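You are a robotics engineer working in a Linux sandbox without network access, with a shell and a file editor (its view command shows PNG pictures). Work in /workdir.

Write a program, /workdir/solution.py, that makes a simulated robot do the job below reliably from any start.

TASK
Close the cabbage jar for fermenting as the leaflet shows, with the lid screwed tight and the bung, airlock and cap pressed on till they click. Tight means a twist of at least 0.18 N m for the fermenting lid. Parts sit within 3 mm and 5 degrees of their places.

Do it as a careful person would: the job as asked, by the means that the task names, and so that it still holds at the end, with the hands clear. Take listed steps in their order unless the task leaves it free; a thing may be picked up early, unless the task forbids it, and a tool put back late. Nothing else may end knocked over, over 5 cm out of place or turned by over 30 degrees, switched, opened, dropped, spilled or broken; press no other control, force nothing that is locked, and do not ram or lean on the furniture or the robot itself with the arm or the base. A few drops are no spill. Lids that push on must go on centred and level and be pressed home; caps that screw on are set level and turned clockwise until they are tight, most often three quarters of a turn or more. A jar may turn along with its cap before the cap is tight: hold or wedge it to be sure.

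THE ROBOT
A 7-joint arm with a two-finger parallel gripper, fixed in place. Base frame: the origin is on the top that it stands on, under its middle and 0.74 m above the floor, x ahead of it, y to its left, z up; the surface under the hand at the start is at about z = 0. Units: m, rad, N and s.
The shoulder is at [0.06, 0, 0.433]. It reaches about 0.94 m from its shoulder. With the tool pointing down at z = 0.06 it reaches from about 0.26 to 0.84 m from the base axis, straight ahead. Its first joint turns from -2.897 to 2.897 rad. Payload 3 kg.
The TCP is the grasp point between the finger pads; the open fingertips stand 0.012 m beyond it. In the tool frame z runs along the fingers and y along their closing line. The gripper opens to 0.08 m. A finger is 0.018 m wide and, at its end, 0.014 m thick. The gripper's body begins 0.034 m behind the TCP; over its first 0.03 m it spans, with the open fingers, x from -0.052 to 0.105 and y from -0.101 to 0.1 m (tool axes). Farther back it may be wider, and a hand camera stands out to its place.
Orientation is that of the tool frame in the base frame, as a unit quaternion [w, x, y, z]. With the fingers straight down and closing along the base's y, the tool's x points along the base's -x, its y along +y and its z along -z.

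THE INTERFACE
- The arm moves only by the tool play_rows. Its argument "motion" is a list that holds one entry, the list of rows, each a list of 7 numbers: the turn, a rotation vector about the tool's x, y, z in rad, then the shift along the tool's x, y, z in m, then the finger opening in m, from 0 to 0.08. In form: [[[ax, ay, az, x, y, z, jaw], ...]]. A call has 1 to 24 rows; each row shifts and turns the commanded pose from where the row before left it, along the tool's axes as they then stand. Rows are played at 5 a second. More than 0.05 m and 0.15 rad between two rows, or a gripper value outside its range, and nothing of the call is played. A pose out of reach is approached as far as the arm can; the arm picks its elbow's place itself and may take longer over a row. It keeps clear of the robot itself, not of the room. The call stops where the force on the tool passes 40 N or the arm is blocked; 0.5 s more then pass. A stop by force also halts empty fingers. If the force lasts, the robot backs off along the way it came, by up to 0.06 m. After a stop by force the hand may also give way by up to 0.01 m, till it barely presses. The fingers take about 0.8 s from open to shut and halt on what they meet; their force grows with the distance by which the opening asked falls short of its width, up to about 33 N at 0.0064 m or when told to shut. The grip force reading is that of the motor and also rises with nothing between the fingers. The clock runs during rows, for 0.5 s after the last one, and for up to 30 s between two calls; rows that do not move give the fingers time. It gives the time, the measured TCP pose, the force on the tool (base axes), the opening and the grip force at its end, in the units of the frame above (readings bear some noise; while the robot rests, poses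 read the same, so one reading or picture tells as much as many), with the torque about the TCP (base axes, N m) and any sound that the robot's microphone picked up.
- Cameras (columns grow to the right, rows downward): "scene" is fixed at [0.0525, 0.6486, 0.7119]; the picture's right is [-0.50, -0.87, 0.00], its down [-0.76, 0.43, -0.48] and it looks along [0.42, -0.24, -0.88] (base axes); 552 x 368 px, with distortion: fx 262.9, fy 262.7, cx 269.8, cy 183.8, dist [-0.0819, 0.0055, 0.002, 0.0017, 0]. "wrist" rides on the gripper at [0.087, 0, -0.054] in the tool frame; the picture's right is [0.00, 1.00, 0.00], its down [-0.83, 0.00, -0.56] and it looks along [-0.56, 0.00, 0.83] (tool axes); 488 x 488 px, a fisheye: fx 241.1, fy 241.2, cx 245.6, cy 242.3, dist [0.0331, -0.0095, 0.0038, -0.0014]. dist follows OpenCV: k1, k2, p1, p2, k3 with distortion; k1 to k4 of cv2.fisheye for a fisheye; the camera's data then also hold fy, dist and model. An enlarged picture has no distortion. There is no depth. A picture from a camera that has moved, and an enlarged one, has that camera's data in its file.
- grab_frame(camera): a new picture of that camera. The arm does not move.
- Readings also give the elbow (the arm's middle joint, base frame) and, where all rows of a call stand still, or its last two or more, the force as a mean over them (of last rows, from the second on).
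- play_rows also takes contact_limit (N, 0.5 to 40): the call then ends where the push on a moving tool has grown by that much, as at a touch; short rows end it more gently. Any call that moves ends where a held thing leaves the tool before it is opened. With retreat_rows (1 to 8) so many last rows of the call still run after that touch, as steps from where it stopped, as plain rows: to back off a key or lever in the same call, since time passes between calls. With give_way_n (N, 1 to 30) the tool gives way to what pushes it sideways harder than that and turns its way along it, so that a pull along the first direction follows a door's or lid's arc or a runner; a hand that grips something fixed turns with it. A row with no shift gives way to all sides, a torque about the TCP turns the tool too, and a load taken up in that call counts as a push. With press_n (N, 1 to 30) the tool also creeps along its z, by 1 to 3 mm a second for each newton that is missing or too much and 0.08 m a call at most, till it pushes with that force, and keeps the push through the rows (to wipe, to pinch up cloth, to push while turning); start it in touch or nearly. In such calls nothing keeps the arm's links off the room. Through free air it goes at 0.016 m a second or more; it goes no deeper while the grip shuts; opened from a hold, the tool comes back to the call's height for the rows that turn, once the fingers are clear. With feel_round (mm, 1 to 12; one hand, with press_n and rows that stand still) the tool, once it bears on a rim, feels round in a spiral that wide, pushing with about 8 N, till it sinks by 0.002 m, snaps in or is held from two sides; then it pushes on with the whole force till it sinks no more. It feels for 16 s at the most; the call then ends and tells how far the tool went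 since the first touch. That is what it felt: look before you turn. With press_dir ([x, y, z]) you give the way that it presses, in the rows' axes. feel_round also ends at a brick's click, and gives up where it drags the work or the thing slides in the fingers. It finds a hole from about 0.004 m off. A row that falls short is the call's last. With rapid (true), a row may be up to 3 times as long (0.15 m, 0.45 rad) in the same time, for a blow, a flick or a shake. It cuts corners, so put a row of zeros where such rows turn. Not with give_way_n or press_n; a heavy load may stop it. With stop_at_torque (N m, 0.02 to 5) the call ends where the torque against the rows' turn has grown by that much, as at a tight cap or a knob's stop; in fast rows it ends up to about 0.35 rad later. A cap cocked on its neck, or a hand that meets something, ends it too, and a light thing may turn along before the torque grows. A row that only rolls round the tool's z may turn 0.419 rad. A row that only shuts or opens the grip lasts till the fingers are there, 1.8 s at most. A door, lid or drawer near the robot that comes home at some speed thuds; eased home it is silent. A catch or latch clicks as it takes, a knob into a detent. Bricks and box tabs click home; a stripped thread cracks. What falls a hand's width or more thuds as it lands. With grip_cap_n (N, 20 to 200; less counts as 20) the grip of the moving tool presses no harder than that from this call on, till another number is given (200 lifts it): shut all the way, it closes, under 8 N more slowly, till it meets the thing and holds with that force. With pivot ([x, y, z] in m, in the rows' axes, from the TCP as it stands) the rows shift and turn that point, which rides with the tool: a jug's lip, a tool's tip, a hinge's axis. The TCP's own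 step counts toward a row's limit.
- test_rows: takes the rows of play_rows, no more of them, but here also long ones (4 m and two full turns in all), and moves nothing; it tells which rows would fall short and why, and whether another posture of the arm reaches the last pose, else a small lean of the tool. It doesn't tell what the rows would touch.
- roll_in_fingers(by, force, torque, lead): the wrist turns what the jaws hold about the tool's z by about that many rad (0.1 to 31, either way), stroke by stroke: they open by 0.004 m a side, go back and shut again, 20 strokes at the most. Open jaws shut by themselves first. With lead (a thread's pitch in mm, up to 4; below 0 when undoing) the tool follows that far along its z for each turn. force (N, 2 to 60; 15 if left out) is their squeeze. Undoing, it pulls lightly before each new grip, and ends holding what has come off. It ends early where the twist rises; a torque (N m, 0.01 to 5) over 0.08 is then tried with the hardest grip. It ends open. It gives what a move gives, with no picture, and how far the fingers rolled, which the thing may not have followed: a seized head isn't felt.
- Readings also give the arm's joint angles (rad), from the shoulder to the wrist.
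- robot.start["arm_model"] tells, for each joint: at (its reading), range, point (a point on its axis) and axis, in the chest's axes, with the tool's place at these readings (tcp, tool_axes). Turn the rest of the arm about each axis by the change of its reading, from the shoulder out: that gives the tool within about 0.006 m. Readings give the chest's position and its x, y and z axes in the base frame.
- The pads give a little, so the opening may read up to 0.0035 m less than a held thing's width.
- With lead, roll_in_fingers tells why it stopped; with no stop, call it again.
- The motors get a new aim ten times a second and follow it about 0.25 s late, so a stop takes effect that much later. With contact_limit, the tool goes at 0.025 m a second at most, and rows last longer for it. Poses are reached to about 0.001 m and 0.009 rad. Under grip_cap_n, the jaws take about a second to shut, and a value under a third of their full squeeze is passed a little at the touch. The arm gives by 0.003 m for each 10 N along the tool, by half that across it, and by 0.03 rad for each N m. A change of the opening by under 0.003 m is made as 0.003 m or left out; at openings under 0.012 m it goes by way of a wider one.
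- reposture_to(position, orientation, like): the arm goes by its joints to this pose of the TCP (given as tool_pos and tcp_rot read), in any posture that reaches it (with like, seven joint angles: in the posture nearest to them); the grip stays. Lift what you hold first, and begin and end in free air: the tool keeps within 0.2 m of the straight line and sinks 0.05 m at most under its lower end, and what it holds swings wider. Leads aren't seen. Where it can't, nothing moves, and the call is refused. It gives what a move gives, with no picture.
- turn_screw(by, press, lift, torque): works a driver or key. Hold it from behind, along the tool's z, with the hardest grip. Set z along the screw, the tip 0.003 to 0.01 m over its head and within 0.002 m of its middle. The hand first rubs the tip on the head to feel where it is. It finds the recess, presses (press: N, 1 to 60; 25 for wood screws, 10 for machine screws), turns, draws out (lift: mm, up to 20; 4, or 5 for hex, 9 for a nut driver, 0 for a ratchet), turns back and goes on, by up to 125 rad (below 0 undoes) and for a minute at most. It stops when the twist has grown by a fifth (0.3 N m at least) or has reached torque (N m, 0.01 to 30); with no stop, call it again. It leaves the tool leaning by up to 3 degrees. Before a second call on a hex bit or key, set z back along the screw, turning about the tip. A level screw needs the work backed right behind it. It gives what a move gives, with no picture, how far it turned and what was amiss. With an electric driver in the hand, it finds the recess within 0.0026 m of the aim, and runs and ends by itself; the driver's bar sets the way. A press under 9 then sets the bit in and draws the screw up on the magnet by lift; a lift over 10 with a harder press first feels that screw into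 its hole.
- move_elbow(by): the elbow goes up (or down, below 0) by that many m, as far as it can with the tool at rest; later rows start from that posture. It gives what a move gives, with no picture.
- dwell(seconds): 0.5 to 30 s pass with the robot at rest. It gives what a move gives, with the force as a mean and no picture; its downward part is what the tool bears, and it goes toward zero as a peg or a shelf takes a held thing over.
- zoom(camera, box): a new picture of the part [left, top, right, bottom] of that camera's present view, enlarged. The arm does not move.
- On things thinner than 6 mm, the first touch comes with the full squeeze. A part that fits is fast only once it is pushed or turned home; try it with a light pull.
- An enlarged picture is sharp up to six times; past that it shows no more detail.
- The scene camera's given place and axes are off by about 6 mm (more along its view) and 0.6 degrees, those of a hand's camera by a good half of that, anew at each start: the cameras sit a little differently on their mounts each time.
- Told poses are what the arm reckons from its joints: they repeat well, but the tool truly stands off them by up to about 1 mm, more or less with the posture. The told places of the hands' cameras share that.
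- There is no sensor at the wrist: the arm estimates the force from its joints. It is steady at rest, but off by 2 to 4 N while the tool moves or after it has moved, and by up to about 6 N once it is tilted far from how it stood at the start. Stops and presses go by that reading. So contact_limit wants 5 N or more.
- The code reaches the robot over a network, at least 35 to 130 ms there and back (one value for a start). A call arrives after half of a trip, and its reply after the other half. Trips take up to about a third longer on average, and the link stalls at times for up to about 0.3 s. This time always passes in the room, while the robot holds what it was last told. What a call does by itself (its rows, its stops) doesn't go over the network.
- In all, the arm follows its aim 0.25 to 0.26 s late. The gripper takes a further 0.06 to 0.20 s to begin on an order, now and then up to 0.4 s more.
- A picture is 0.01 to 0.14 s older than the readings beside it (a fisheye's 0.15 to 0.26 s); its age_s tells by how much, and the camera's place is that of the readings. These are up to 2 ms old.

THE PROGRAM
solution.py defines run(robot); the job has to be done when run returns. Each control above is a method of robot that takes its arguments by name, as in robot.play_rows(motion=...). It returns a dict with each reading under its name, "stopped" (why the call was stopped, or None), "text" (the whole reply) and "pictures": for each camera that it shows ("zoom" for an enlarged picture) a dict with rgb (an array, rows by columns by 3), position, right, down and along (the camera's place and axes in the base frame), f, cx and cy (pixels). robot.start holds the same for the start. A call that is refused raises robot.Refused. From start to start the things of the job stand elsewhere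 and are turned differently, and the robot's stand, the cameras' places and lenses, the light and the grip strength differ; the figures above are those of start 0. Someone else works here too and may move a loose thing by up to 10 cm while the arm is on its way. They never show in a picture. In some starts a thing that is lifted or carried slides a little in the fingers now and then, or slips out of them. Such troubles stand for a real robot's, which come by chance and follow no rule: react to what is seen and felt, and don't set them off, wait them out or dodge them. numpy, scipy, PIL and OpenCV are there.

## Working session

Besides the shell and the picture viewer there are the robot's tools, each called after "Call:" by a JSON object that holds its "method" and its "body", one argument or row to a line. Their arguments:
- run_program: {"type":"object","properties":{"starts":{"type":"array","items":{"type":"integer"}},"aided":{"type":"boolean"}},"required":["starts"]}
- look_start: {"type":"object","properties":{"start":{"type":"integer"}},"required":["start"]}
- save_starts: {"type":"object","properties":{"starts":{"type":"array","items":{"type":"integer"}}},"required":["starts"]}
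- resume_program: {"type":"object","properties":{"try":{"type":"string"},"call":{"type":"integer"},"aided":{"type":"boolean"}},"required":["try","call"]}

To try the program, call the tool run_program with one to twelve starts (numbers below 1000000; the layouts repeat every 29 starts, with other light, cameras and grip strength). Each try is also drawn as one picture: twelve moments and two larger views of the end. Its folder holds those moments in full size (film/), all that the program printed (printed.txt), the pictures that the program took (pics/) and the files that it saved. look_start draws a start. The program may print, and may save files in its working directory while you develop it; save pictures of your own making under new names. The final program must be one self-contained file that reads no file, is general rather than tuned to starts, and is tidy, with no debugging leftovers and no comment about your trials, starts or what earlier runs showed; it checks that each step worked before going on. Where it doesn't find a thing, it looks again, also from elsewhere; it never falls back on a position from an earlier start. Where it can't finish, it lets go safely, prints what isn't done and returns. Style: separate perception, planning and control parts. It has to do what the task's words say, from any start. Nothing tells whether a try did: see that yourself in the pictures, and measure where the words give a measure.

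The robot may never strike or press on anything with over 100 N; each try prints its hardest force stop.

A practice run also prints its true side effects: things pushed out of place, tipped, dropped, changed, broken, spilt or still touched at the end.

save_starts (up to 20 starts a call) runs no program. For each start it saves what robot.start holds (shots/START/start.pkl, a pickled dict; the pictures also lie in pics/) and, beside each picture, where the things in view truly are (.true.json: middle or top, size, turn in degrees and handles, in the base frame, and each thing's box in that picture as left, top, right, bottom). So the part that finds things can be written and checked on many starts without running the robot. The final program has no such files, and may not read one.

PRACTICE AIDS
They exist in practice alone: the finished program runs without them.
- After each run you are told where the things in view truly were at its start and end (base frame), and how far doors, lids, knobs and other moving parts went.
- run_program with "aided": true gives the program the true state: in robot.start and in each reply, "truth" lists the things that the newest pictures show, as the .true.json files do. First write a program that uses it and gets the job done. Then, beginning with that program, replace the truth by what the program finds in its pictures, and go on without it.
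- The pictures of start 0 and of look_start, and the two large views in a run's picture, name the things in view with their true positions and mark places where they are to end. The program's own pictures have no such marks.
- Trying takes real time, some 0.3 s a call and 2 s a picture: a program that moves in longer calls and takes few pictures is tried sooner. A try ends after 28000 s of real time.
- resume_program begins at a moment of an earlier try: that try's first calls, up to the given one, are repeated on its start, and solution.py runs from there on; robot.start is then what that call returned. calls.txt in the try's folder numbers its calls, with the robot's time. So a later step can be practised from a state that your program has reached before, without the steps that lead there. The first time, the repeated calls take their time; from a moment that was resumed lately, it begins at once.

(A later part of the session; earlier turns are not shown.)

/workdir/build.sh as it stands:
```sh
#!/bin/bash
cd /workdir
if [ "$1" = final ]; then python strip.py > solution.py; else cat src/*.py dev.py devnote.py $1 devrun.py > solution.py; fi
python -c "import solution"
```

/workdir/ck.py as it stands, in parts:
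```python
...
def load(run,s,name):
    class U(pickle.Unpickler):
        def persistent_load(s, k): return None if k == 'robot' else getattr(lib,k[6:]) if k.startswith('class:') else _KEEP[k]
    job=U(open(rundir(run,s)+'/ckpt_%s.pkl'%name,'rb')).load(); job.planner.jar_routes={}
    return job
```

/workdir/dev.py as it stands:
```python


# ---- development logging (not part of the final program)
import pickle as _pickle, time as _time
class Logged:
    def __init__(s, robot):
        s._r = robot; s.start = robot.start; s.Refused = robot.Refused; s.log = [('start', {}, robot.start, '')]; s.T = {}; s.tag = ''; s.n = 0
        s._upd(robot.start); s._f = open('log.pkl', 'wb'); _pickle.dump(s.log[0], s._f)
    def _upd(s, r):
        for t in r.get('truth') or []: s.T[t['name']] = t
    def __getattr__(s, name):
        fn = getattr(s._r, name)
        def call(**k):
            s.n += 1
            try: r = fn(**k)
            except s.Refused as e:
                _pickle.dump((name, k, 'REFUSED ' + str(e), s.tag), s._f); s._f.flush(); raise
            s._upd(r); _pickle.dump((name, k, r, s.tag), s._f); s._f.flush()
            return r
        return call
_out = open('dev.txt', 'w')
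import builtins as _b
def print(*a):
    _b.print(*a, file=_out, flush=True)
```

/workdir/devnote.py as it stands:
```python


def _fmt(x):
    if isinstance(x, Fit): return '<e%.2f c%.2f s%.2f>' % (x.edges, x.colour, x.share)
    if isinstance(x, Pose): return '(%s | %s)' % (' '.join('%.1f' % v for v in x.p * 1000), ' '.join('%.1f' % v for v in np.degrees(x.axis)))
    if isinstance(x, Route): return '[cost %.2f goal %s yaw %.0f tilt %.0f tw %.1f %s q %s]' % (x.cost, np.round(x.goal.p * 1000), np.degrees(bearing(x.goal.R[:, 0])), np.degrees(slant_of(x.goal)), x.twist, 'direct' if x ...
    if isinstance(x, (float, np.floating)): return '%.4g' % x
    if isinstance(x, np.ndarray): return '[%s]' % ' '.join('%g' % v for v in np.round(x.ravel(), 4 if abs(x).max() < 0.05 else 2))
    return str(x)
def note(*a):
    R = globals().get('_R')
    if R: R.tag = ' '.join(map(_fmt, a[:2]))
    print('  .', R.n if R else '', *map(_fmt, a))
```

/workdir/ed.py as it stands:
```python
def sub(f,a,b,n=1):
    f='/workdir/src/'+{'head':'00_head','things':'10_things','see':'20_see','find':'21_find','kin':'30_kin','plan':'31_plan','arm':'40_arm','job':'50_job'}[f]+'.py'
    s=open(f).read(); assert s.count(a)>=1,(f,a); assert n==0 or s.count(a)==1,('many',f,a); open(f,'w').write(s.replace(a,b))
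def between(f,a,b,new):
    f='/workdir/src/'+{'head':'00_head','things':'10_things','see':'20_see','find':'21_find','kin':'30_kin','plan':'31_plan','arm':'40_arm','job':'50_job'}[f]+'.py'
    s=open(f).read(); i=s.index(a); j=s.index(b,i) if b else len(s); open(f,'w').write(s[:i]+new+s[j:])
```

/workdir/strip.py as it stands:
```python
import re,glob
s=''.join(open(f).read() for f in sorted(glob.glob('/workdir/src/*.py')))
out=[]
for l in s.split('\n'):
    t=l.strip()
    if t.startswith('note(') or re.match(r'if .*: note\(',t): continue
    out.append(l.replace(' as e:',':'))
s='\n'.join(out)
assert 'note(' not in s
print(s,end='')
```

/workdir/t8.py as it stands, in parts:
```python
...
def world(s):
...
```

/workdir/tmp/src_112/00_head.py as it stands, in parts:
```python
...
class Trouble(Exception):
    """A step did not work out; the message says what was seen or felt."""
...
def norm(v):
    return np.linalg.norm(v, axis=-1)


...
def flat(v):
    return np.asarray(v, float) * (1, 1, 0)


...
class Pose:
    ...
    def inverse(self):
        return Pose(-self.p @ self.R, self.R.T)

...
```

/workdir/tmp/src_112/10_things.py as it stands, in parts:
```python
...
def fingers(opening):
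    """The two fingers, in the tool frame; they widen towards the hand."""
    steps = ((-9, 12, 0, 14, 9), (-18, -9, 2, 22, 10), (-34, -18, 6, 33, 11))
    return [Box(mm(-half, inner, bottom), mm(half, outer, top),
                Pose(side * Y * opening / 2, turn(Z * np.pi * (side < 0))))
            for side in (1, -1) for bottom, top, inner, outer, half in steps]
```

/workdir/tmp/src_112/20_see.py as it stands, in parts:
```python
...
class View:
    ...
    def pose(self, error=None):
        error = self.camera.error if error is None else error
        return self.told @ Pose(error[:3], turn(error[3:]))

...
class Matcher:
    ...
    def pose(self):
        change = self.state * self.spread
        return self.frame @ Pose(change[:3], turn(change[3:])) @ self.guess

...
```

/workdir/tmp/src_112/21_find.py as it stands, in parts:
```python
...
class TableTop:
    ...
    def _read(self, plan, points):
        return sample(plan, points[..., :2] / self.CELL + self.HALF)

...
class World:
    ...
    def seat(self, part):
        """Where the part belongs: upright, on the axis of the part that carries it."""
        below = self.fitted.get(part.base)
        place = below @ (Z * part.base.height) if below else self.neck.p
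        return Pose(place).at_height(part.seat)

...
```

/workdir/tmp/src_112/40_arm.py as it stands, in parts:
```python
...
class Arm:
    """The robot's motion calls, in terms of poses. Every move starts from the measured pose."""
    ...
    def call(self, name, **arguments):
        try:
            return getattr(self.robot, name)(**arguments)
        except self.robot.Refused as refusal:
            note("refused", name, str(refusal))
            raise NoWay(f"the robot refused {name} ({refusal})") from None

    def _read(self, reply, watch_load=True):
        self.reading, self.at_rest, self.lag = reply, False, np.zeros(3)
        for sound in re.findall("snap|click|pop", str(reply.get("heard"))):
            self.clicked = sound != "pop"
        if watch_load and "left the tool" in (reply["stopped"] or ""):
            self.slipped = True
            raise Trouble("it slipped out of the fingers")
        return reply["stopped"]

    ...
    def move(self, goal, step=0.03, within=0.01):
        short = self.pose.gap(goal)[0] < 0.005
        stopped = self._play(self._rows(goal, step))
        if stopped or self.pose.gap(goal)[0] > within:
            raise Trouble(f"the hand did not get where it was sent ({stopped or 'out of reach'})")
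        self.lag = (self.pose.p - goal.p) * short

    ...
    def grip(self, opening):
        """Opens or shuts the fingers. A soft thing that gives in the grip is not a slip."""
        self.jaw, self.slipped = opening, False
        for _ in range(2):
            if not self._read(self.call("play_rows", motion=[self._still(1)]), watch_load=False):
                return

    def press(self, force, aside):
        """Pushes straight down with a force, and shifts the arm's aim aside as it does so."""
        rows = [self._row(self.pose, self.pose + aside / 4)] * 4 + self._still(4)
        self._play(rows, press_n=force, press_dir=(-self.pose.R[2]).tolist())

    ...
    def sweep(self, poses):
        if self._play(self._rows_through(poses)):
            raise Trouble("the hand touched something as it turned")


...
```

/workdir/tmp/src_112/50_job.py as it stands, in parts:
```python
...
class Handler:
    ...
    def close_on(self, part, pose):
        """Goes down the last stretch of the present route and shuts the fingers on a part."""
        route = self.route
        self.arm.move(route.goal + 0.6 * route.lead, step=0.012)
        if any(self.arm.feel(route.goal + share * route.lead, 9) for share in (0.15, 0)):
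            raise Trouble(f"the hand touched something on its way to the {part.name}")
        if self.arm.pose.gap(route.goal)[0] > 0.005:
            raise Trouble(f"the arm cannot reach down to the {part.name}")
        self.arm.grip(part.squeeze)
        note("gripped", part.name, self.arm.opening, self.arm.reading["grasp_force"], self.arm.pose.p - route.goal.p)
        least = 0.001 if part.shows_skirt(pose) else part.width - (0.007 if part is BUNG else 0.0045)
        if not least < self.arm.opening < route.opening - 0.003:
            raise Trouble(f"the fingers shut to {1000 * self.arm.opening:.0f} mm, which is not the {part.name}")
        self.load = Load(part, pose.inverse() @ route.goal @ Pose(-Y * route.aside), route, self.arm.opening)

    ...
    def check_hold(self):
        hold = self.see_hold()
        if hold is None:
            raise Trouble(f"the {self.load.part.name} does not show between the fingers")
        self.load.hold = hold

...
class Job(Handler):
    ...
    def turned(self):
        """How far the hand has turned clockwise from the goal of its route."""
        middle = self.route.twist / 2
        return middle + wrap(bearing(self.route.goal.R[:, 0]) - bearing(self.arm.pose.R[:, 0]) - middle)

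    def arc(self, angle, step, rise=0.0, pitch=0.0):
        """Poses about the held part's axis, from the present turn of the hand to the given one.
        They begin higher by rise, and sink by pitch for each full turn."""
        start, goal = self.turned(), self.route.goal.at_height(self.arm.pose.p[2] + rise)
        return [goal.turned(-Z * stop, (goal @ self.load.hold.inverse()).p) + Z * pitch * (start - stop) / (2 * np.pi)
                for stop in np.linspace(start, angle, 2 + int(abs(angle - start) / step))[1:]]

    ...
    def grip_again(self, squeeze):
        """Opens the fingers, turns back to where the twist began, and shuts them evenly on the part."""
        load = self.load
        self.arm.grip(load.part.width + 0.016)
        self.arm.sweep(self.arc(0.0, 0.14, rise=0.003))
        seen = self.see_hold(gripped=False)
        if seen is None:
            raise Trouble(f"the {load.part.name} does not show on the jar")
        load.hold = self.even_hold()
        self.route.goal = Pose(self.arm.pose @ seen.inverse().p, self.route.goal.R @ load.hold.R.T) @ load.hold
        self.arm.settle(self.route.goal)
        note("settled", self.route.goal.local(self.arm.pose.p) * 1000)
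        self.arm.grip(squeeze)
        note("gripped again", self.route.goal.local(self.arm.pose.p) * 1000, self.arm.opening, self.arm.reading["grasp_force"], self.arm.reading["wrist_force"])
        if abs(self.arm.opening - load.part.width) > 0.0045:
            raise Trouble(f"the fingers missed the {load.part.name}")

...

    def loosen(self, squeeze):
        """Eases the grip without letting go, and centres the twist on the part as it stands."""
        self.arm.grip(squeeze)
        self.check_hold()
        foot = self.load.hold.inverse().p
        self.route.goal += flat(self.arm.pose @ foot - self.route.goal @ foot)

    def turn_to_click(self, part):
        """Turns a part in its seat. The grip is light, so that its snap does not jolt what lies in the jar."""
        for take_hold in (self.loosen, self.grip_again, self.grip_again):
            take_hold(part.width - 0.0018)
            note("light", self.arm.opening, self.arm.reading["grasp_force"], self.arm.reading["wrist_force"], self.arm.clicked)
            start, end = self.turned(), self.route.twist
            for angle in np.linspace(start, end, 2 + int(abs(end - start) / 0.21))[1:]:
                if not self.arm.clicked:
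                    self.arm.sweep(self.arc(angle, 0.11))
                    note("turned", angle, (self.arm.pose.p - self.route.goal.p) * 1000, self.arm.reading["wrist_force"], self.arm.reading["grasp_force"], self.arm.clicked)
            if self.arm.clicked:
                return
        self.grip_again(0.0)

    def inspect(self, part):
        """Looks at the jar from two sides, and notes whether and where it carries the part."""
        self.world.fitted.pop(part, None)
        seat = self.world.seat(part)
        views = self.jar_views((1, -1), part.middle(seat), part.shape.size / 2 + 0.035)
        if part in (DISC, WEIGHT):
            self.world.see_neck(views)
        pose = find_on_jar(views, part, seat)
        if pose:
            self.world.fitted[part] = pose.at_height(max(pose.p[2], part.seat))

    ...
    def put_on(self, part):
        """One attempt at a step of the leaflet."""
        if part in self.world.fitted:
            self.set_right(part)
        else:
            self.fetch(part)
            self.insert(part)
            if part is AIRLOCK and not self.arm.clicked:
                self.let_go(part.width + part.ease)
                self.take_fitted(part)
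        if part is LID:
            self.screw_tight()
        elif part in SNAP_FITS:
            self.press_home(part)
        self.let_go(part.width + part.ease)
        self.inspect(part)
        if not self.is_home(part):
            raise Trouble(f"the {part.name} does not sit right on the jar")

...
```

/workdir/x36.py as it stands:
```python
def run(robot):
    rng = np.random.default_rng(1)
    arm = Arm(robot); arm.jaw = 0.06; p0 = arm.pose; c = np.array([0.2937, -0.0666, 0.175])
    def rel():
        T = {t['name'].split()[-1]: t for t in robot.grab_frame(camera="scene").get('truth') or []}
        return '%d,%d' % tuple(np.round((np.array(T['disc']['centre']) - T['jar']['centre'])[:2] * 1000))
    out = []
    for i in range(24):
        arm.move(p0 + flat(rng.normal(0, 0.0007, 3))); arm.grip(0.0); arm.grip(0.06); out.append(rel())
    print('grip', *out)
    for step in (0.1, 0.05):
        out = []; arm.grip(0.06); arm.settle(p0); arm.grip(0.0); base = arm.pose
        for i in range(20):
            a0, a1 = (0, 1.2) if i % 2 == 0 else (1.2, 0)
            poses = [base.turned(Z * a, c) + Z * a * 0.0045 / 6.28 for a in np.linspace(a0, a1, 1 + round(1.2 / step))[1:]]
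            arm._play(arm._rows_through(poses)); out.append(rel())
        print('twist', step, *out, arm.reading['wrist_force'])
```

```bash
cd /workdir && cat src/00_head.py src/10_things.py
```

```text
"""Close the cabbage jar for fermenting, in the order of the leaflet.

Sections: shared geometry, perception, planning, control, and the job itself.
Lengths are in metres unless they pass through mm(); poses are in the base frame.
"""
import bisect
import copy
import functools
import itertools
import re
from dataclasses import dataclass, replace

import cv2
import numpy as np
from scipy import ndimage
from scipy.optimize import least_squares
from scipy.spatial.transform import Rotation

# ======================================================================================
# Shared geometry
# ======================================================================================

X, Y, Z = np.eye(3)


class Trouble(Exception):
    """A step did not work out; the message says what was seen or felt."""


class NoWay(Trouble):
    """No route was found that the arm can take, or the robot refused a call."""


def mm(*values):
    return np.squeeze(np.array(values, float)) / 1000.0


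def norm(v):
    return np.linalg.norm(v, axis=-1)


def unit(v):
    return v / np.maximum(norm(v), 1e-12)[..., None]


def flat(v):
    return np.asarray(v, float) * (1, 1, 0)


def heading(angle):
    return np.stack([np.cos(angle), np.sin(angle), np.zeros_like(angle, float)], -1)


def bearing(v):
    return np.arctan2(v[..., 1], v[..., 0])


def wrap(angle):
    return (angle + np.pi) % (2 * np.pi) - np.pi


def turn(vector):
    return Rotation.from_rotvec(vector).as_matrix()


def turn_vector(matrix):
    return Rotation.from_matrix(matrix).as_rotvec()


def hand_down(yaw, tilt=0.0):
    """Tool axes with the camera side towards yaw; a positive tilt lifts the camera."""
    x = heading(yaw)
    return np.stack([x, np.cross(-Z, x), -Z], 1) @ turn(Y * tilt)


class Pose:
    """A place and a set of axes (the columns of R)."""

    def __init__(self, p=(0, 0, 0), R=None):
        self.p = np.array(p, float)
        self.R = np.eye(3) if R is None else np.array(R, float)

    def __matmul__(self, other):
        if isinstance(other, Pose):
            return Pose(self.p + self.R @ other.p, self.R @ other.R)
        return np.asarray(other) @ self.R.T + self.p

    def __add__(self, shift):
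        return Pose(self.p + shift, self.R)

    @property
    def axis(self):
        return self.R[:, 2]

    @property
    def lean(self):
        return np.arccos(np.clip(self.R[2, 2], -1, 1))

    def inverse(self):
        return Pose(-self.p @ self.R, self.R.T)

    def local(self, points):
        return (points - self.p) @ self.R

    def at_height(self, z):
        return Pose((self.p[0], self.p[1], z), self.R)

    def turned(self, vector, about=None):
        """This pose after a turn (base axes) about a point, by default its own place."""
        about = self.p if about is None else about
        return Pose(about + turn(vector) @ (self.p - about), turn(vector) @ self.R)

    def towards(self, other, share):
        return Pose(self.p + share * (other.p - self.p),
                    self.R @ turn(share * turn_vector(self.R.T @ other.R)))

    def gap(self, other):
        return norm(other.p - self.p), norm(turn_vector(self.R.T @ other.R))


class Box:
    def __init__(self, low, high, pose=None):
        low, high = np.array(low, float), np.array(high, float)
        self.half = (high - low) / 2
        self.pose = (pose or Pose()) @ Pose((high + low) / 2)

    def moved(self, pose):
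        return Box(-self.half, self.half, pose @ self.pose)

    def distance(self, points):
        excess = abs(self.pose.local(points)) - self.half
        return norm(np.maximum(excess, 0)) + np.minimum(excess.max(-1), 0)

    def hides(self, points, eye):
        """Whether the way from each point to the eye passes through this solid's box."""
        start = self.pose.local(points)
        way = self.pose.local(eye) - start + 1e-12
        a, b = (-self.half - start) / way, (self.half - start) / way
        return np.maximum(np.minimum(a, b).max(-1), 0) < np.minimum(np.maximum(a, b).min(-1), 1)

    def skin(self, spacing):
        """Points all over the surface."""
        ticks = [np.linspace(-h, h, int(np.ceil(2 * h / spacing)) + 1) for h in self.half]
        points = np.stack(np.meshgrid(*ticks), -1).reshape(-1, 3)
        return self.pose @ points[(abs(points) >= self.half - 1e-9).any(1)]


class Tube(Box):
    """A cylinder along z, solid or with a bore."""

    def __init__(self, bottom, top, radius, bore=0.0, pose=None):
        super().__init__((-radius, -radius, bottom), (radius, radius, top), pose)
        self.radius, self.bore = radius, bore

    def moved(self, pose):
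        return Tube(-self.half[2], self.half[2], self.radius, self.bore, pose @ self.pose)

    def distance(self, points):
        local = self.pose.local(points)
        r = norm(local[..., :2])
        across = np.maximum(r - self.radius, self.bore - r if self.bore else -np.inf)
        along = abs(local[..., 2]) - self.half[2]
        return (np.hypot(np.maximum(across, 0), np.maximum(along, 0))
                + np.minimum(np.maximum(across, along), 0))

    def skin(self, spacing):
        count = max(6, int(np.ceil(2 * np.pi * self.radius / spacing)))
        ring = np.concatenate([radius * heading(np.arange(count) * 2 * np.pi / count)
                               for radius in {self.radius, self.bore} - {0}])
        heights = np.linspace(-1, 1, int(np.ceil(2 * self.half[2] / spacing)) + 1) * self.half[2]
        return self.pose @ np.concatenate([ring + z * Z for z in heights])


def distance(solids, points):
    nearest = np.full(np.shape(points)[:-1], np.inf)
    for solid in solids:
        nearest = np.minimum(nearest, solid.distance(points))
    return nearest


def circle(radius, z, centre=(0, 0)):
    """Points and tangents of a level circle, given in mm."""
    angles = np.linspace(0, 2 * np.pi, int(np.clip(2.5 * radius, 24, 72)), endpoint=False)
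    return mm(*centre, z) + mm(radius) * heading(angles), heading(angles + np.pi / 2)


def segment(start, end, count):
    """Points and tangents along a straight edge, given in mm; its very ends are left out."""
    start, end = mm(start, end)
    points = start + np.linspace(0.08, 0.92, count)[:, None] * (end - start)
    return points, np.tile(unit(end - start), (count, 1))


def polygon(*corners, count):
    return [segment(a, b, count) for a, b in zip(corners, corners[1:] + corners[:1])]


def rectangle(half_x, half_y, z, x=0.0, count=16):
    return polygon(*[(x + i * half_x, j * half_y, z)
                     for i, j in ((1, 1), (-1, 1), (-1, -1), (1, -1))], count=count)


@dataclass(eq=False)
class Shape:
    """A rigid thing: its solids, the lines that show on it, and its colour.

    The colour is a range for log(R/G), log(B/G) and log(G), each less the table top's value.
    """
    solids: list
    lines: list
    colour: tuple = None

    def at(self, pose):
        return [solid.moved(pose) for solid in self.solids]

    @property
    def size(self):
        return max(norm(points).max() for points, _ in self.lines)

    def narrowed(self, scale):
        """This round shape with all its radii scaled."""
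        return Shape([Tube(-s.half[2], s.half[2], scale * s.radius, scale * s.bore, s.pose) for s in self.solids],
                     [(points * (scale, scale, 1), tangents) for points, tangents in self.lines], self.colour)


def turned_shape(sections, rims, colour):
    """A round thing from sections (bottom, top, radius, bore) and rims (radius, z), in mm."""
    return Shape([Tube(*mm(*section)) for section in sections],
                 [circle(*rim) for rim in rims], colour)


WOOD = ((-0.10, 0.10), (-0.20, 0.16), (-1.0, 0.7))
KRAUT = ((-0.42, -0.15), (-0.15, 0.22), (-0.4, 0.8))
SHADOW = ((-0.3, 0.5), (-0.4, 0.6), (-4.0, -0.85))

HOLDER = Shape(
    [Box(mm(-70, -70, 0), mm(70, 70, 30))],
    rectangle(70.2, 70.2, 30.3)
    + [circle(5.4, 31.5, centre) for centre in itertools.product((-59.4, 59.4), repeat=2)],
    ((-0.12, 0.35), (0.05, 0.5), (-2.2, -0.45)))
GLASS = Shape([Box(mm(-47, -47, 10), mm(47, 47, 118)), Tube(*mm(118, 148, 43, 36.5))], [])
NECK = turned_shape([(140, 148, 39.6, 36.7)], [(39.6, 148), (36.7, 148)], None)
BLOCK = Shape(
    [Box(mm(-65, -30, 0), mm(65, 30, 22))],
    rectangle(65, 30, 22) + rectangle(7.5, 7.5, 22, -35, 5) + rectangle(5, 5, 22, 35, 5))
LEAFLET = Shape(
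    [Box(mm(-210, 0, 0), mm(210, 2, 282), Pose(R=turn(Z * side)) @ Pose(mm(0, -96.5, 0), turn(-X * 0.349)))
     for side in (0, np.pi)],
    polygon((-210, -96.5, 0), (210, -96.5, 0), (210, 0, 265), (-210, 0, 265), count=24),
    ((-0.30, -0.10), (0.18, 0.48), (-0.9, 0.7)))
WALL = Shape([Box((0, -2, 0), (0.5, 2, 2))], [])
BOWL = turned_shape([(0, 40, 90), (40, 85, 115), (85, 126, 133)], [(129, 125)],
                    ((-0.30, -0.14), (0.24, 0.50), (-1.4, 1.0)))
CABBAGE = turned_shape([(0, 137, 80)], [(74, 68)], ((-0.47, -0.30), (-0.18, 0.16), (-0.4, 0.8)))


@dataclass(eq=False)
class Part:
    """A part of the kit. Its frame sits in the middle of its foot, z along its axis."""
    name: str
    shape: Shape
    seat: float            # height of its foot in the closed jar
    mouth: float           # height of its foot where it first meets what it goes on
    grip: float            # how far above its foot the TCP takes it
    floor: float           # the fingertips stay higher above its foot than this
    width: float           # what the fingers close on
    squeeze: float         # opening asked for while it is held
    offset: float = 0.0    # from its axis to the place where it is gripped
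    play: float = 0.003    # before it is made fast, it may stand this high above its seat
    slack: float = 0.002   # and this far off its axis
    drop: float = 0.0      # it is let go this far above its seat
    ease: float = 0.012    # and the fingers then open by this much
    skirt: float = 0.0     # thickness of the wall by which it is taken when it lies open side up
    fall: float = 0.012    # it may fall this far when it is let go on the table
    base: "Part" = None    # the part that it is centred on, if that is not the jar itself
    slant: float = 0.0     # the hand's best tilt while it puts the part on
    twist: tuple = (0.0,)  # how far clockwise the hand should be free to turn it there, best first
    rests: tuple = ((0.0, 0.2),)  # leans at which it rests on the table, best first, each with
    #                               how far from that lean it may be let go

    @property
    def radius(self):
        return max(solid.radius for solid in self.shape.solids)

    @property
    def height(self):
        return max(solid.pose.p[2] + solid.half[2] for solid in self.shape.solids)

    def middle(self, pose):
        return pose @ (Z * self.height / 2)

    def shows_skirt(self, pose):
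        return self.skirt > 0 and pose.lean > 2.2

    def thinness(self, z):
        """By what share it is thinner at this height than what the fingers should close on."""
        section = min(self.shape.solids, key=lambda solid: abs(z - solid.pose.p[2]) - solid.half[2])
        return max(0.0, 1 - 2 * section.radius / self.width)

    def foot_height(self, lean):
        """How high its foot is when it touches the table at this lean."""
        return np.max([solid.radius * np.sin(lean) - (solid.pose.p[2] + end * solid.half[2]) * np.cos(lean)
                       for solid in self.shape.solids for end in (-1, 1)], 0)

    def resting(self, spot, lean, yaw=0.0):
        """Its pose with its middle over a spot on a level top, leaning towards yaw."""
        axes = turn(Z * yaw) @ turn(Y * lean)
        return Pose(spot - flat(axes[:, 2]) * self.height / 2 + Z * self.foot_height(lean), axes)

    def spot(self, pose):
        """The spot that it rests over."""
        return flat(self.middle(pose)) + Z * (pose.p[2] - self.foot_height(pose.lean))


ON_SIDE, ON_HEAD = np.pi / 2, np.pi

DISC = Part("follower disc", turned_shape(
    [(0, 4, 34), (4, 47, 6), (47, 49, 4)], [(34, 0), (34, 4), (4, 49)],
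    ((-0.29, -0.13), (0.24, 0.48), (-0.3, 0.9))),
    *mm(95, 148, 41, 28, 12, 0), ease=0.009, rests=((0.0, 1.0), (2.149, 0.3)))
WEIGHT = Part("weight", turned_shape(
    [(0, 20, 32, 7), (20, 40, 14, 7)], [(32, 0), (32, 20), (14, 40), (7, 40)],
    ((-0.72, -0.28), (0.46, 0.80), (-1.3, 0.3))),
    *mm(99, 148, 42, 29, 28, 0), slack=0.0017, drop=0.001, ease=0.004,
    rests=((0.0, 0.5), (ON_SIDE, 0.2), (2.304, 0.2), (ON_HEAD, 0.2)))
SEAL = Part("rim seal", turned_shape(
    [(0, 11, 43, 34)], [(43, 0), (43, 11), (34, 0), (34, 11), (36.3, 0), (41.2, 0)],
    ((0.25, 1.4), (-0.35, 0.35), (-1.8, 0.3))),
    *mm(140, 148, 16, 3, 9, 0, 38.5), rests=((0.0, 0.8), (ON_SIDE, 0.1), (ON_HEAD, 0.2)))
LID = Part("lid", turned_shape(
    [(0, 20.5, 47.5, 43.6), (20.5, 24.1, 47.5, 7.9), (24.1, 40.8, 21.8, 7.9), (40.8, 42, 21, 9.3)],
    [(47.5, 0), (45.5, 0), (7.9, 20.5), (47.5, 24.1), (7.9, 40.8)],
    ((-1.0, -0.42), (-0.05, 0.40), (-1.5, 0.3))),
    *mm(130, 151, 40.5, 27, 44, 0), play=0.0105, twist=tuple(np.radians((300, 210, 150, 90, 60))),
    skirt=0.004, fall=0.04, rests=((0.0, 1.13), (ON_HEAD, 0.2), (ON_SIDE, 0.1)))
BUNG = Part("bung", turned_shape(
    [(0, 0.6, 6.4), (0.6, 9.5, 7.4), (9.5, 20, 12.5, 4.7), (20, 21.2, 12.5, 6)],
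    [(7, 0.6), (12.5, 9.5), (12.5, 21.2), (4.7, 20)],
    ((-0.45, 0.02), (0.08, 0.75), (-4.0, -0.7))),
    *mm(162.6, 172, 25, 12, 25, 21.5), base=LID, twist=(-1.8, -0.9),
    rests=((0.0, 0.3), (1.065, 0.25), (ON_SIDE, 0.3), (ON_HEAD, 0.2)))
AIRLOCK = Part("airlock", turned_shape(
    [(0, 17, 4.25), (17, 20, 8), (20, 23, 11), (23, 26, 14), (26, 79, 17)],
    [(3.3, 0), (8, 17), (17, 26), (17.1, 51), (17.1, 52.1), (17, 79), (14.8, 79)],
    ((-0.48, -0.22), (0.30, 0.62), (-0.35, 0.9))),
    *mm(167, 184, 59, 30, 34, 28), base=BUNG, slant=-0.8, rests=((ON_SIDE, 0.2), (ON_HEAD, 0.2)))
BELL = Part("bell", turned_shape(
    [(0, 30.7, 11.5)], [(10.3, 0), (11.5, 0), (11.5, 28.4), (11.1, 30.7)],
    ((-0.08, 0.4), (-3.5, -0.25), (-1.5, 0.8))),
    *mm(202, 246, 34, 20, 23, 17), slack=0.0035, drop=0.024, base=AIRLOCK,
    rests=((0.0, 0.35), (ON_SIDE, 0.5), (ON_HEAD, 0.2)))
CAP = Part("cap", turned_shape(
    [(0, 14.7, 20)], [(18.5, 0), (20, 0), (20, 11.5), (19.6, 14.7)],
    ((-1.3, -0.38), (0.74, 1.5), (-1.5, 0.4))),
    *mm(235, 246, 15, 2, 40, 33), base=AIRLOCK, rests=((0.0, 0.8), (ON_SIDE, 0.2), (ON_HEAD, 0.2)))
PARTS = (DISC, WEIGHT, SEAL, LID, BUNG, AIRLOCK, BELL, CAP)
SNAP_FITS = (BUNG, AIRLOCK, CAP)
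THREAD_PITCH = 0.0045

PEDESTAL = [Box(mm(-95, -90, 100), mm(130, 90, 240)), Tube(*mm(100, 480, 75), pose=Pose(mm(60, 0, 0)))]
STAND = PEDESTAL + [Box(mm(-195, -125, 75), mm(143, 220, 100)), Tube(*mm(100, 900, 30), pose=Pose(mm(-150, 170, 0)))]
WRIST = 0.21  # behind the TCP
CAMERA = Pose(mm(86.6, 0, -53.9), turn(-Y * 0.5972) @ turn(Z * np.pi / 2))
OPEN_PADS = Shape(
    [Box(mm(-8.2, y, -5.9), mm(9.3, y + 9.2, 9)) for y in (40, -49.2)],
    [segment(np.multiply(a, (1, side, 1)), np.multiply(b, (1, side, 1)), 8) for side in (1, -1)
     for a, b in (((9.3, 42, 9), (9.3, 47.5, 9)), ((9.3, 49.2, 8), (9.3, 49.2, -5)),
                  ((9.3, 42, -5.9), (9.3, 47.5, -5.9)), ((-8.2, 41.5, -5.9), (-8.2, 47.5, -5.9)),
                  ((7, 48, -5.9), (-8, 48, -5.9)))],
    ((-0.5, 0.3), (-0.4, 0.7), (-4.0, -0.6)))
HAND_SCREEN = [Box(mm(-32, -101, -100), mm(32, 101, -34))]  # what blocks the hand camera's view, with a margin
HAND_BODY = [Box(mm(-21, -101, -100), mm(21, 101, -34)),
             Box(mm(-27, -70, -100), mm(27, 70, -46)),
             Box(mm(-32, -36, -100), mm(32, 36, -70)),
             Box(mm(-52, -22, -100), mm(-20, 22, -45)),
             Box(mm(30, -12, -112), mm(80, 12, -66)),
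             Box(mm(68, -22, -92), mm(116, 22, -40)),
             Box(mm(-24, -92, -142), mm(24, 92, -100)),
             Tube(*mm(-160, -100, 46))]


def fingers(opening):
    """The two fingers, in the tool frame; they widen towards the hand."""
    steps = ((-9, 12, 0, 14, 9), (-18, -9, 2, 22, 10), (-34, -18, 6, 33, 11))
    return [Box(mm(-half, inner, bottom), mm(half, outer, top),
                Pose(side * Y * opening / 2, turn(Z * np.pi * (side < 0))))
            for side in (1, -1) for bottom, top, inner, outer, half in steps]
```

```bash
cd /workdir && cat > x37.py <<'EOF'

def run(robot):
    rng = np.random.default_rng(1)
    arm = Arm(robot); arm.jaw = 0.06; p0 = arm.pose
    last = [None]
    def rel():
        T = {t['name'].split()[-1]: t for t in robot.grab_frame(camera="scene").get('truth') or []}
        now = np.round((np.array(T['disc']['centre']) - T['jar']['centre'])[:2] * 1000)
        d = 0 if last[0] is None else norm(now - last[0]); last[0] = now
        return '%.0f' % d
    def ramp(values, **kw):
        arm.jaw = values[-1]
        arm._read(arm.call("play_rows", motion=[[[0, 0, 0, 0, 0, 0, v] for v in values]], **kw), False)
    rel()
    closers = dict(
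        hard=lambda: arm.grip(0.0),
        steps=lambda: (arm.grip(0.047), arm.grip(0.0435), arm.grip(0.040), arm.grip(0.0)),
        two=lambda: (arm.grip(0.043), arm.grip(0.0)),
        cap=lambda: (ramp([0.0], grip_cap_n=20), ramp([0.0], grip_cap_n=200)))
    for name, close in closers.items():
        out = []
        for i in range(16):
            arm.move(p0 + flat(rng.normal(0, 0.0007, 3))); close(); a = rel(); w = arm.opening; f = arm.reading['grasp_force']
            arm.grip(0.06); out.append(a + '/' + rel())
        print(name, *out, 'w %.1f f %.0f' % (w * 1000, f), last[0])
EOF
./build.sh x37.py
```

```text
(no output)
```

Call:
{"method": "resume_program", "body": {
  "try": "102_start194",
  "call": 231,
  "aided": true
}}

```text
start 194: the program ran to its end; ended at 755 s after 405 calls; force stops 0; side effects: none; picture: runs/121_start194/film.png
truly, at the start (base frame, m): follower disc middle [0.654, 0.151, 0.025], turned -137.0 degrees; stoneware weight middle [0.221, 0.058, 0.02], turned 19.0 degrees; rim seal middle [0.433, -0.024, 0.006], turned -118.0 degrees; airlock bell middle [0.216, -0.186, 0.016], turned -117.0 degrees; fermenting lid middle [0.415, 0.154, 0.021], turned 142.0 degrees; rubber bung middle [0.194, -0.132, 0.011], turned -143.0 degrees; airlock middle [0.254, -0.223, 0.017], turned -131.0 degrees; airlock cap middle [-0.055, -0.216, 0.008], turned -129.0 degrees; leaflet middle [0.556, -0.196, 0.133], turned -146.0 degrees; cabbage jar middle [0.293, -0.067, 0.079], turned -135.0 degrees
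truly, at the end (base frame, m): follower disc middle [0.296, -0.065, 0.119], turned 12.0 degrees; stoneware weight middle [0.295, -0.064, 0.119], turned -19.0 degrees; airlock bell middle [0.216, -0.186, 0.016], turned -117.0 degrees; fermenting lid middle [0.293, -0.067, 0.156], turned -45.0 degrees; rubber bung middle [0.194, -0.132, 0.011], turned -143.0 degrees; airlock middle [0.254, -0.223, 0.017], turned -131.0 degrees; airlock cap middle [-0.055, -0.216, 0.008], turned -129.0 degrees; cabbage jar middle [0.293, -0.067, 0.079], turned -137.0 degrees; leaflet middle [0.556, -0.196, 0.133], turned -146.0 degrees; drying block middle [0.049, -0.29, 0.011], turned -135.0 degrees
hard 0/0 1/0 0/0 0/0 1/0 1/1 0/0 1/0 3/2 1/0 4/1 1/1 0/0 1/0 0/0 0/0 w 43.5 f 27 [5. 4.]
steps 1/1 0/0 0/0 0/0 0/0 0/0 1/1 1/1 0/0 0/0 0/0 0/0 1/0 0/0 1/0 0/0 w 43.1 f 27 [4. 4.]
two 0/0 1/0 0/0 0/0 0/0 1/0 0/0 0/0 0/0 0/0 1/1 1/0 1/1 0/0 0/0 1/1 w 43.3 f 28 [4. 5.]
cap 0/0 1/0 1/0 1/0 1/0 0/0 0/0 1/1 1/0 0/0 2/0 0/0 0/0 4/1 2/0 0/1 w 43.3 f 27 [3. 2.]
```

```bash
cd /workdir && python - <<'EOF'
s=open('x37.py').read()
a=s.index("    closers = dict("); b=s.index("    for name, close")
s=s[:a]+"""    closers = dict(
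        three=lambda: (arm.grip(0.048), arm.grip(0.044), arm.grip(0.0)),
        two=lambda: (arm.grip(0.044), arm.grip(0.0)),
        ramp=lambda: (arm.grip(0.050), ramp([0.047, 0.047, 0.044, 0.044, 0.041, 0.041, 0.038, 0.0])),
        hard=lambda: arm.grip(0.0))
"""+s[b:]
s=s.replace("range(16)","range(30)").replace("0.0007","0.001").replace("a = rel(); ","").replace("out.append(a + '/' + rel())","out.append(rel())").replace("return '%.0f' % d","return '%d,%d' % tuple(now)")
open('x37.py','w').write(s)
EOF
./build.sh x37.py
```

```text
(no output)
```

Call:
{"method": "resume_program", "body": {
  "try": "102_start194",
  "call": 231,
  "aided": true
}}

```text
start 194: the program ran to its end; ended at 991 s after 601 calls; force stops 0; side effects: none; picture: runs/122_start194/film.png
truly, at the start (base frame, m): follower disc middle [0.654, 0.151, 0.025], turned -137.0 degrees; stoneware weight middle [0.221, 0.058, 0.02], turned 19.0 degrees; rim seal middle [0.433, -0.024, 0.006], turned -118.0 degrees; airlock bell middle [0.216, -0.186, 0.016], turned -117.0 degrees; fermenting lid middle [0.415, 0.154, 0.021], turned 142.0 degrees; rubber bung middle [0.194, -0.132, 0.011], turned -143.0 degrees; airlock middle [0.254, -0.223, 0.017], turned -131.0 degrees; airlock cap middle [-0.055, -0.216, 0.008], turned -129.0 degrees; leaflet middle [0.556, -0.196, 0.133], turned -146.0 degrees; cabbage jar middle [0.293, -0.067, 0.079], turned -135.0 degrees
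truly, at the end (base frame, m): follower disc middle [0.301, -0.067, 0.119], turned 14.0 degrees; stoneware weight middle [0.3, -0.066, 0.119], turned -17.0 degrees; airlock bell middle [0.216, -0.186, 0.016], turned -117.0 degrees; fermenting lid middle [0.293, -0.067, 0.156], turned -45.0 degrees; rubber bung middle [0.194, -0.132, 0.011], turned -143.0 degrees; airlock middle [0.254, -0.223, 0.017], turned -131.0 degrees; airlock cap middle [-0.055, -0.216, 0.008], turned -129.0 degrees; cabbage jar middle [0.293, -0.067, 0.079], turned -136.0 degrees; leaflet middle [0.556, -0.196, 0.133], turned -146.0 degrees; drying block middle [0.049, -0.29, 0.011], turned -135.0 degrees
three 0,2 0,2 1,2 1,2 1,2 1,2 1,1 1,1 2,2 2,2 3,3 4,3 3,3 3,3 3,3 3,4 3,3 3,4 3,3 3,4 3,4 3,4 5,5 5,5 5,5 5,4 
two 4,3 3,3 4,3 2,-2 2,-2 2,-2 3,-2 3,-2 3,-2 3,-2 3,-2 5,-1 4,-1 3,-2 3,-2 2,-3 1,-3 1,-3 1,-3 1,-3 2,-3 1,-4
ramp 1,-4 2,-3 1,-4 1,-4 1,-4 1,-4 1,-4 2,-3 2,-3 3,-2 3,-2 2,-3 2,-3 2,-3 2,-3 2,-3 1,-3 1,-3 2,-3 2,-3 2,-3 
hard 2,-3 4,-1 7,1 7,1 6,1 6,1 6,0 7,1 8,1 5,0 5,0 6,-1 7,0 7,1 7,0 7,0 5,-2 5,-2 5,-2 5,-2 6,-1 4,-3 7,-1 7,-
```

```bash
cd /workdir && cat runs/122_start194/printed.txt | cut -c1-300
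```

```text
three 0,2 0,2 1,2 1,2 1,2 1,2 1,1 1,1 2,2 2,2 3,3 4,3 3,3 3,3 3,3 3,4 3,3 3,4 3,3 3,4 3,4 3,4 5,5 5,5 5,5 5,4 
two 4,3 3,3 4,3 2,-2 2,-2 2,-2 3,-2 3,-2 3,-2 3,-2 3,-2 5,-1 4,-1 3,-2 3,-2 2,-3 1,-3 1,-3 1,-3 1,-3 2,-3 1,-4
ramp 1,-4 2,-3 1,-4 1,-4 1,-4 1,-4 1,-4 2,-3 2,-3 3,-2 3,-2 2,-3 2,-3 2,-3 2,-3 2,-3 1,-3 1,-3 2,-3 2,-3 2,-3 
hard 2,-3 4,-1 7,1 7,1 6,1 6,1 6,0 7,1 8,1 5,0 5,0 6,-1 7,0 7,1 7,0 7,0 5,-2 5,-2 5,-2 5,-2 6,-1 4,-3 7,-1 7,-
```

```bash
cd /workdir && python - <<'EOF'
from ed import *
sub('head', '''def mm(*values):''', '''class Slip(Trouble):
    """The robot tells of a thing leaving the fingers."""


def mm(*values):''')
sub('head', 'import bisect\n', 'import bisect\nimport contextlib\n')
sub('arm', 'raise Trouble("it slipped out of the fingers")', 'raise Slip("it slipped out of the fingers")')
sub('arm', '''    def press(self, force, aside):''', '''    def grip_gently(self, squeeze, width):
        """Shuts the fingers on a thing of that width in small steps, so that they do not knock against it."""
        for opening in max(squeeze, width - 0.007) + 0.0031 * np.arange(4, 0, -1):
            if 0.012 < opening < self.jaw - 0.003:
                self.grip(opening)
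        self.grip(squeeze)

    def press(self, force, aside):''')
sub('job', '''        self.arm.grip(part.squeeze)
''', '''        if part in self.world.fitted:
            self.arm.grip_gently(part.squeeze, part.width)
        else:
            self.arm.grip(part.squeeze)
''')
sub('job', '''        self.arm.grip(squeeze)
        note("gripped again"''', '''        self.arm.grip_gently(squeeze, load.part.width)
        note("gripped again"''')
between('job', '    def loosen(self, squeeze):', '    def inspect(self, part):', '''    def loosen(self, squeeze):
        """Takes the hand's push off the part, grips it anew, and centres the twist on it as it stands."""
        self.arm.move(self.arm.pose + 0.0009 * Z)
        self.arm.grip(self.load.part.width + 0.004)
        self.arm.grip(squeeze)
        self.check_hold()
        foot = self.load.hold.inverse().p
        self.route.goal += flat(self.arm.pose @ foot - self.route.goal @ foot)

    def turn_to_click(self, part):
        """Turns a part in its seat. The grip is as light as will do, so that its snap does not jolt the jar;
        such a grip can set off the robot's slip alarm, though the part cannot fall."""
        for take_hold, pinch in ((self.loosen, 0.0007), (self.grip_again, 0.0012), (self.grip_again, 0.0018)):
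            take_hold(part.width - pinch)
            note("light", self.arm.opening, self.arm.reading["grasp_force"], self.arm.reading["wrist_force"], self.arm.clicked)
            start, end = self.turned(), self.route.twist
            for angle in np.linspace(start, end, 2 + int(abs(end - start) / 0.21))[1:]:
                if not self.arm.clicked:
                    with contextlib.suppress(Slip):
                        self.arm.sweep(self.arc(angle, 0.11))
                    note("turned", angle, (self.arm.pose.p - self.route.goal.p) * 1000, self.arm.reading["wrist_force"], self.arm.reading["grasp_force"], self.arm.clicked)
            if self.arm.clicked:
                return
        self.grip_again(0.0)

''')
EOF
cat ed.py; grep -n "def inspect" -B3 -A3 src/50_job.py | head -20; W=190 ./part.sh 102 196 bung zzz | head -70
```

```text
def sub(f,a,b,n=1):
    f='/workdir/src/'+{'head':'00_head','things':'10_things','see':'20_see','find':'21_find','kin':'30_kin','plan':'31_plan','arm':'40_arm','job':'50_job'}[f]+'.py'
    s=open(f).read(); assert s.count(a)>=1,(f,a); assert n==0 or s.count(a)==1,('many',f,a); open(f,'w').write(s.replace(a,b))
def between(f,a,b,new):
    f='/workdir/src/'+{'head':'00_head','things':'10_things','see':'20_see','find':'21_find','kin':'30_kin','plan':'31_plan','arm':'40_arm','job':'50_job'}[f]+'.py'
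    s=open(f).read(); i=s.index(a); j=s.index(b,i) if b else len(s); open(f,'w').write(s[:i]+new+s[j:])
417-                return
418-        self.grip_again(0.0)
419-
420:    def inspect(self, part):
421-        """Looks at the jar from two sides, and notes whether and where it carries the part."""
422-        self.world.fitted.pop(part, None)
423-        seat = self.world.seat(part)
284 ===== bung
284 route [cost 2.58 goal [ 315. -373.   27.] yaw -165 tilt 17 tw 0.0 direct q [-0.6 -0.1 -0.3  2.4 -0.3  1.  -0.9]] (-1, -1)
292 close look bung <e0.97 c1.00 s1.00> 0.0<e0.97 c1.00 s1.00> 1.1<e0.35 c0.88 s1.00> 1.1<e0.36 c0.88 s1.00> 1.6<e0.35 c0.71 s1.00> 3.1<e0.37 c0.66 s1.00>
292 correction 0.001258 0 0.04055
296 gripped bung 0.0221 3.8 [0 0.0008 -0.0001]
297 route [cost 1.08 goal [ 255. -140.  190.] yaw 120 tilt 17 tw -0.9 direct q [-1.3 -0.6  0.6  2.8  0.4  1.3  0. ]] (-2, -4)
304 in hand bung <e0.58 c0.58 s0.89> shift [0.15 0.17 -0.85] turn [-0.1 -0.03 -0.03] 0.58/-0.0 0.58/-0.0 0.27/-0.4 0.31/6.7 0.13/0.2 0.15/3.7
308 at mouth [-0.41 0.38 12.01] 0.002699
311 pressed 10 [0.92 -1.02 6.2] [0.0, 3.6, 13.0] False
312 pressed 15 [0.92 -1.12 6.1] [2.7, 2.7, 14.8] False
313 pressed 20 [1.52 -1.82 5.31] [0.2, 1.2, 22.6] False
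314 pressed 20 [1.52 -1.72 5.21] [0.5, -1.6, 21.1] False
316 eased [1.02 -1.62 5.5] [1.4, -1.5, -1.6]
316 lowered [1.09 -1.62 5.5] [1.4, -1.5, -1.6] False
320 in hand bung <e0.44 c0.69 s0.74> shift [0.9 -0.08 -0.75] turn [0.22 1.56 0.06] 0.44/1.6 0.44/2.3 0.27/-0.4 0.29/-1.1 0.16/-0.0 0.15/3.0
bung: the bung does not show between the fingers
320 route [cost 0.43 goal [ 414. -417.   26.] yaw 135 tilt 17 tw 0.0 direct q [-0.8  0.3 -0.   1.9 -0.   1.3 -0.1]] (-4, -3)
332 route [cost 2.41 goal [ 414. -417.   27.] yaw 135 tilt 17 tw 0.0 direct q [-0.8  0.3 -0.   1.8 -0.   1.3 -0.1]] (-1, -1)
340 close look bung <e0.96 c0.98 s1.00> 0.0<e0.96 c0.98 s1.00> 1.1<e0.34 c0.93 s1.00>
340 correction 0.00116 0 0.05
344 gripped bung 0.0206 4.1 [0.0001 0.0003 0]
345 route [cost 2.08 goal [ 255. -140.  190.] yaw 120 tilt 17 tw -0.9 direct q [-1.3 -0.6  0.6  2.8  0.4  1.3  0. ]] (-2, -4)
352 in hand bung <e0.31 c0.84 s0.69> shift [-5.61 0.12 0.05] turn [-0.02 -12.95 -0.01] 0.21/0.1 0.31/-12.9 0.29/-0.7 0.29/-6.7 0.25/-0.4 0.30/-5.9
bung: the bung does not show between the fingers
352 route [cost 0.43 goal [ 414. -417.   27.] yaw 135 tilt 17 tw 0.0 direct q [-0.8  0.3 -0.   1.8 -0.   1.3 -0.1]] (-4, -3)
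364 route [cost 2.41 goal [ 414. -417.   27.] yaw 135 tilt 17 tw 0.0 direct q [-0.8  0.3 -0.   1.8 -0.   1.3 -0.1]] (-1, -1)
372 close look bung <e0.95 c0.97 s1.00> 0.0<e0.95 c0.97 s1.00> 1.1<e0.36 c0.86 s1.00>
372 correction 0.0005759 0 0.05
376 gripped bung 0.0222 2.8 [-0.0001 0.0001 0.0007]
377 route [cost 3.08 goal [ 255. -140.  190.] yaw 120 tilt 17 tw -0.9 direct q [-1.3 -0.6  0.6  2.8  0.4  1.3  0. ]] (-2, -4)
384 in hand bung <e0.48 c0.69 s0.75> shift [-0.32 0.32 -0] turn [-0.24 -0.04 -0.07] 0.48/-0.0 0.43/-4.5 0.39/-1.0 0.37/-3.2 0.28/0.1 0.27/2.5
388 at mouth [0.57 -0.36 11.94] 0.003521
391 pressed 10 [0.64 -0.42 3.84] [2.7, 1.6, 10.5] False
392 pressed 15 [0.74 -0.72 3.44] [1.5, 1.8, 14.0] False
393 pressed 20 [0.64 -0.51 2.05] [3.7, 2.2, 18.0] False
394 pressed 20 [0.64 -0.51 2.05] [3.4, 3.0, 21.6] False
396 eased [0.74 -0.41 2.24] [0.4, -2.9, 0.0]
396 lowered [0.66 -0.36 2.24] [0.4, -2.9, 0.0] False
399 in hand bung <e0.27 c0.59 s0.88> shift [0.55 -0.07 -3.84] turn [-0.03 0.71 -0.01] 0.27/0.7 0.27/1.4 0.15/0.0 0.17/3.6 0.21/0.9 0.13/1.9
bung: the bung does not show between the fingers
402 route [cost 1.71 goal [ 319. -186.  344.] yaw -135 tilt 0 tw 0.0 direct q [-0.1 -0.7 -0.6  2.9 -0.5  0.9 -1. ]] (-1, -1)
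406 route [cost 2.16 goal [ 368. -221.  344.] yaw 45 tilt 0 tw 0.0 direct q [-0.6 -0.4  0.   2.7  0.   0.8  1.7]] (-1, -1)
410 on jar bung <e0.20 c0.37 s1.00> (-0.4 0.3 1.6 | 0.0 0.3 57.3)
410 on jar, wider bung <e0.89 c0.92 s1.00> (-0.3 0.1 8.3 | -0.5 1.3 57.3)
410 route [cost 4.25 goal [ 254. -139.  198.] yaw -90 tilt -22 tw -1.8 direct q [-0.2 -0.5 -0.6  2.7  0.   1.1 -2.3]] (-1, -1)
418 gripped bung 0.0232 7.3 [-0.0004 0.0002 0.0003]
418 route [cost 1.28 goal [ 255. -140.  190.] yaw -90 tilt -23 tw -1.8 direct q [-0.2 -0.5 -0.6  2.7  0.   1.2 -2.3]] (-5, -4)
427 in hand bung <e0.80 c1.00 s0.83> shift [-0.03 0.13 0.53] turn [-0.0363 0.0125 0.0153] 0.80/0.0 0.78/0.4 0.68/-0.0 0.66/-0.0 0.45/-0.5 0.46/-0.6
431 at mouth [-0.13 -0.12 11.66] 0.005201
434 pressed 10 [0.19 -0.46 5.45] [-2.4, 3.4, 10.6] False
435 pressed 15 [-0.01 -0.36 4.55] [-2.1, 4.3, 14.6] False
436 pressed 20 [0.29 -0.46 0.25] [-2.5, 3.6, 20.1] True
438 eased [0.29 -0.46 0.36] [0.0, -0.8, -3.7]
438 lowered [0.47 -0.42 0.36] [0.0, -0.8, -3.7] True
439 route [cost 1.71 goal [ 319. -186.  344.] yaw -135 tilt 0 tw 0.0 direct q [-0.1 -0.7 -0.6  2.9 -0.5  0.9 -1. ]] (-1, -1)
445 route [cost 2.16 goal [ 368. -221.  344.] yaw 45 tilt 0 tw 0.0 direct q [-0.6 -0.4  0.   2.7  0.   0.8  1.7]] (-1, -1)
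449 on jar bung <e0.93 c0.98 s1.00> (-0.3 0.1 0.4 | -0.2 -0.4 57.3)
```

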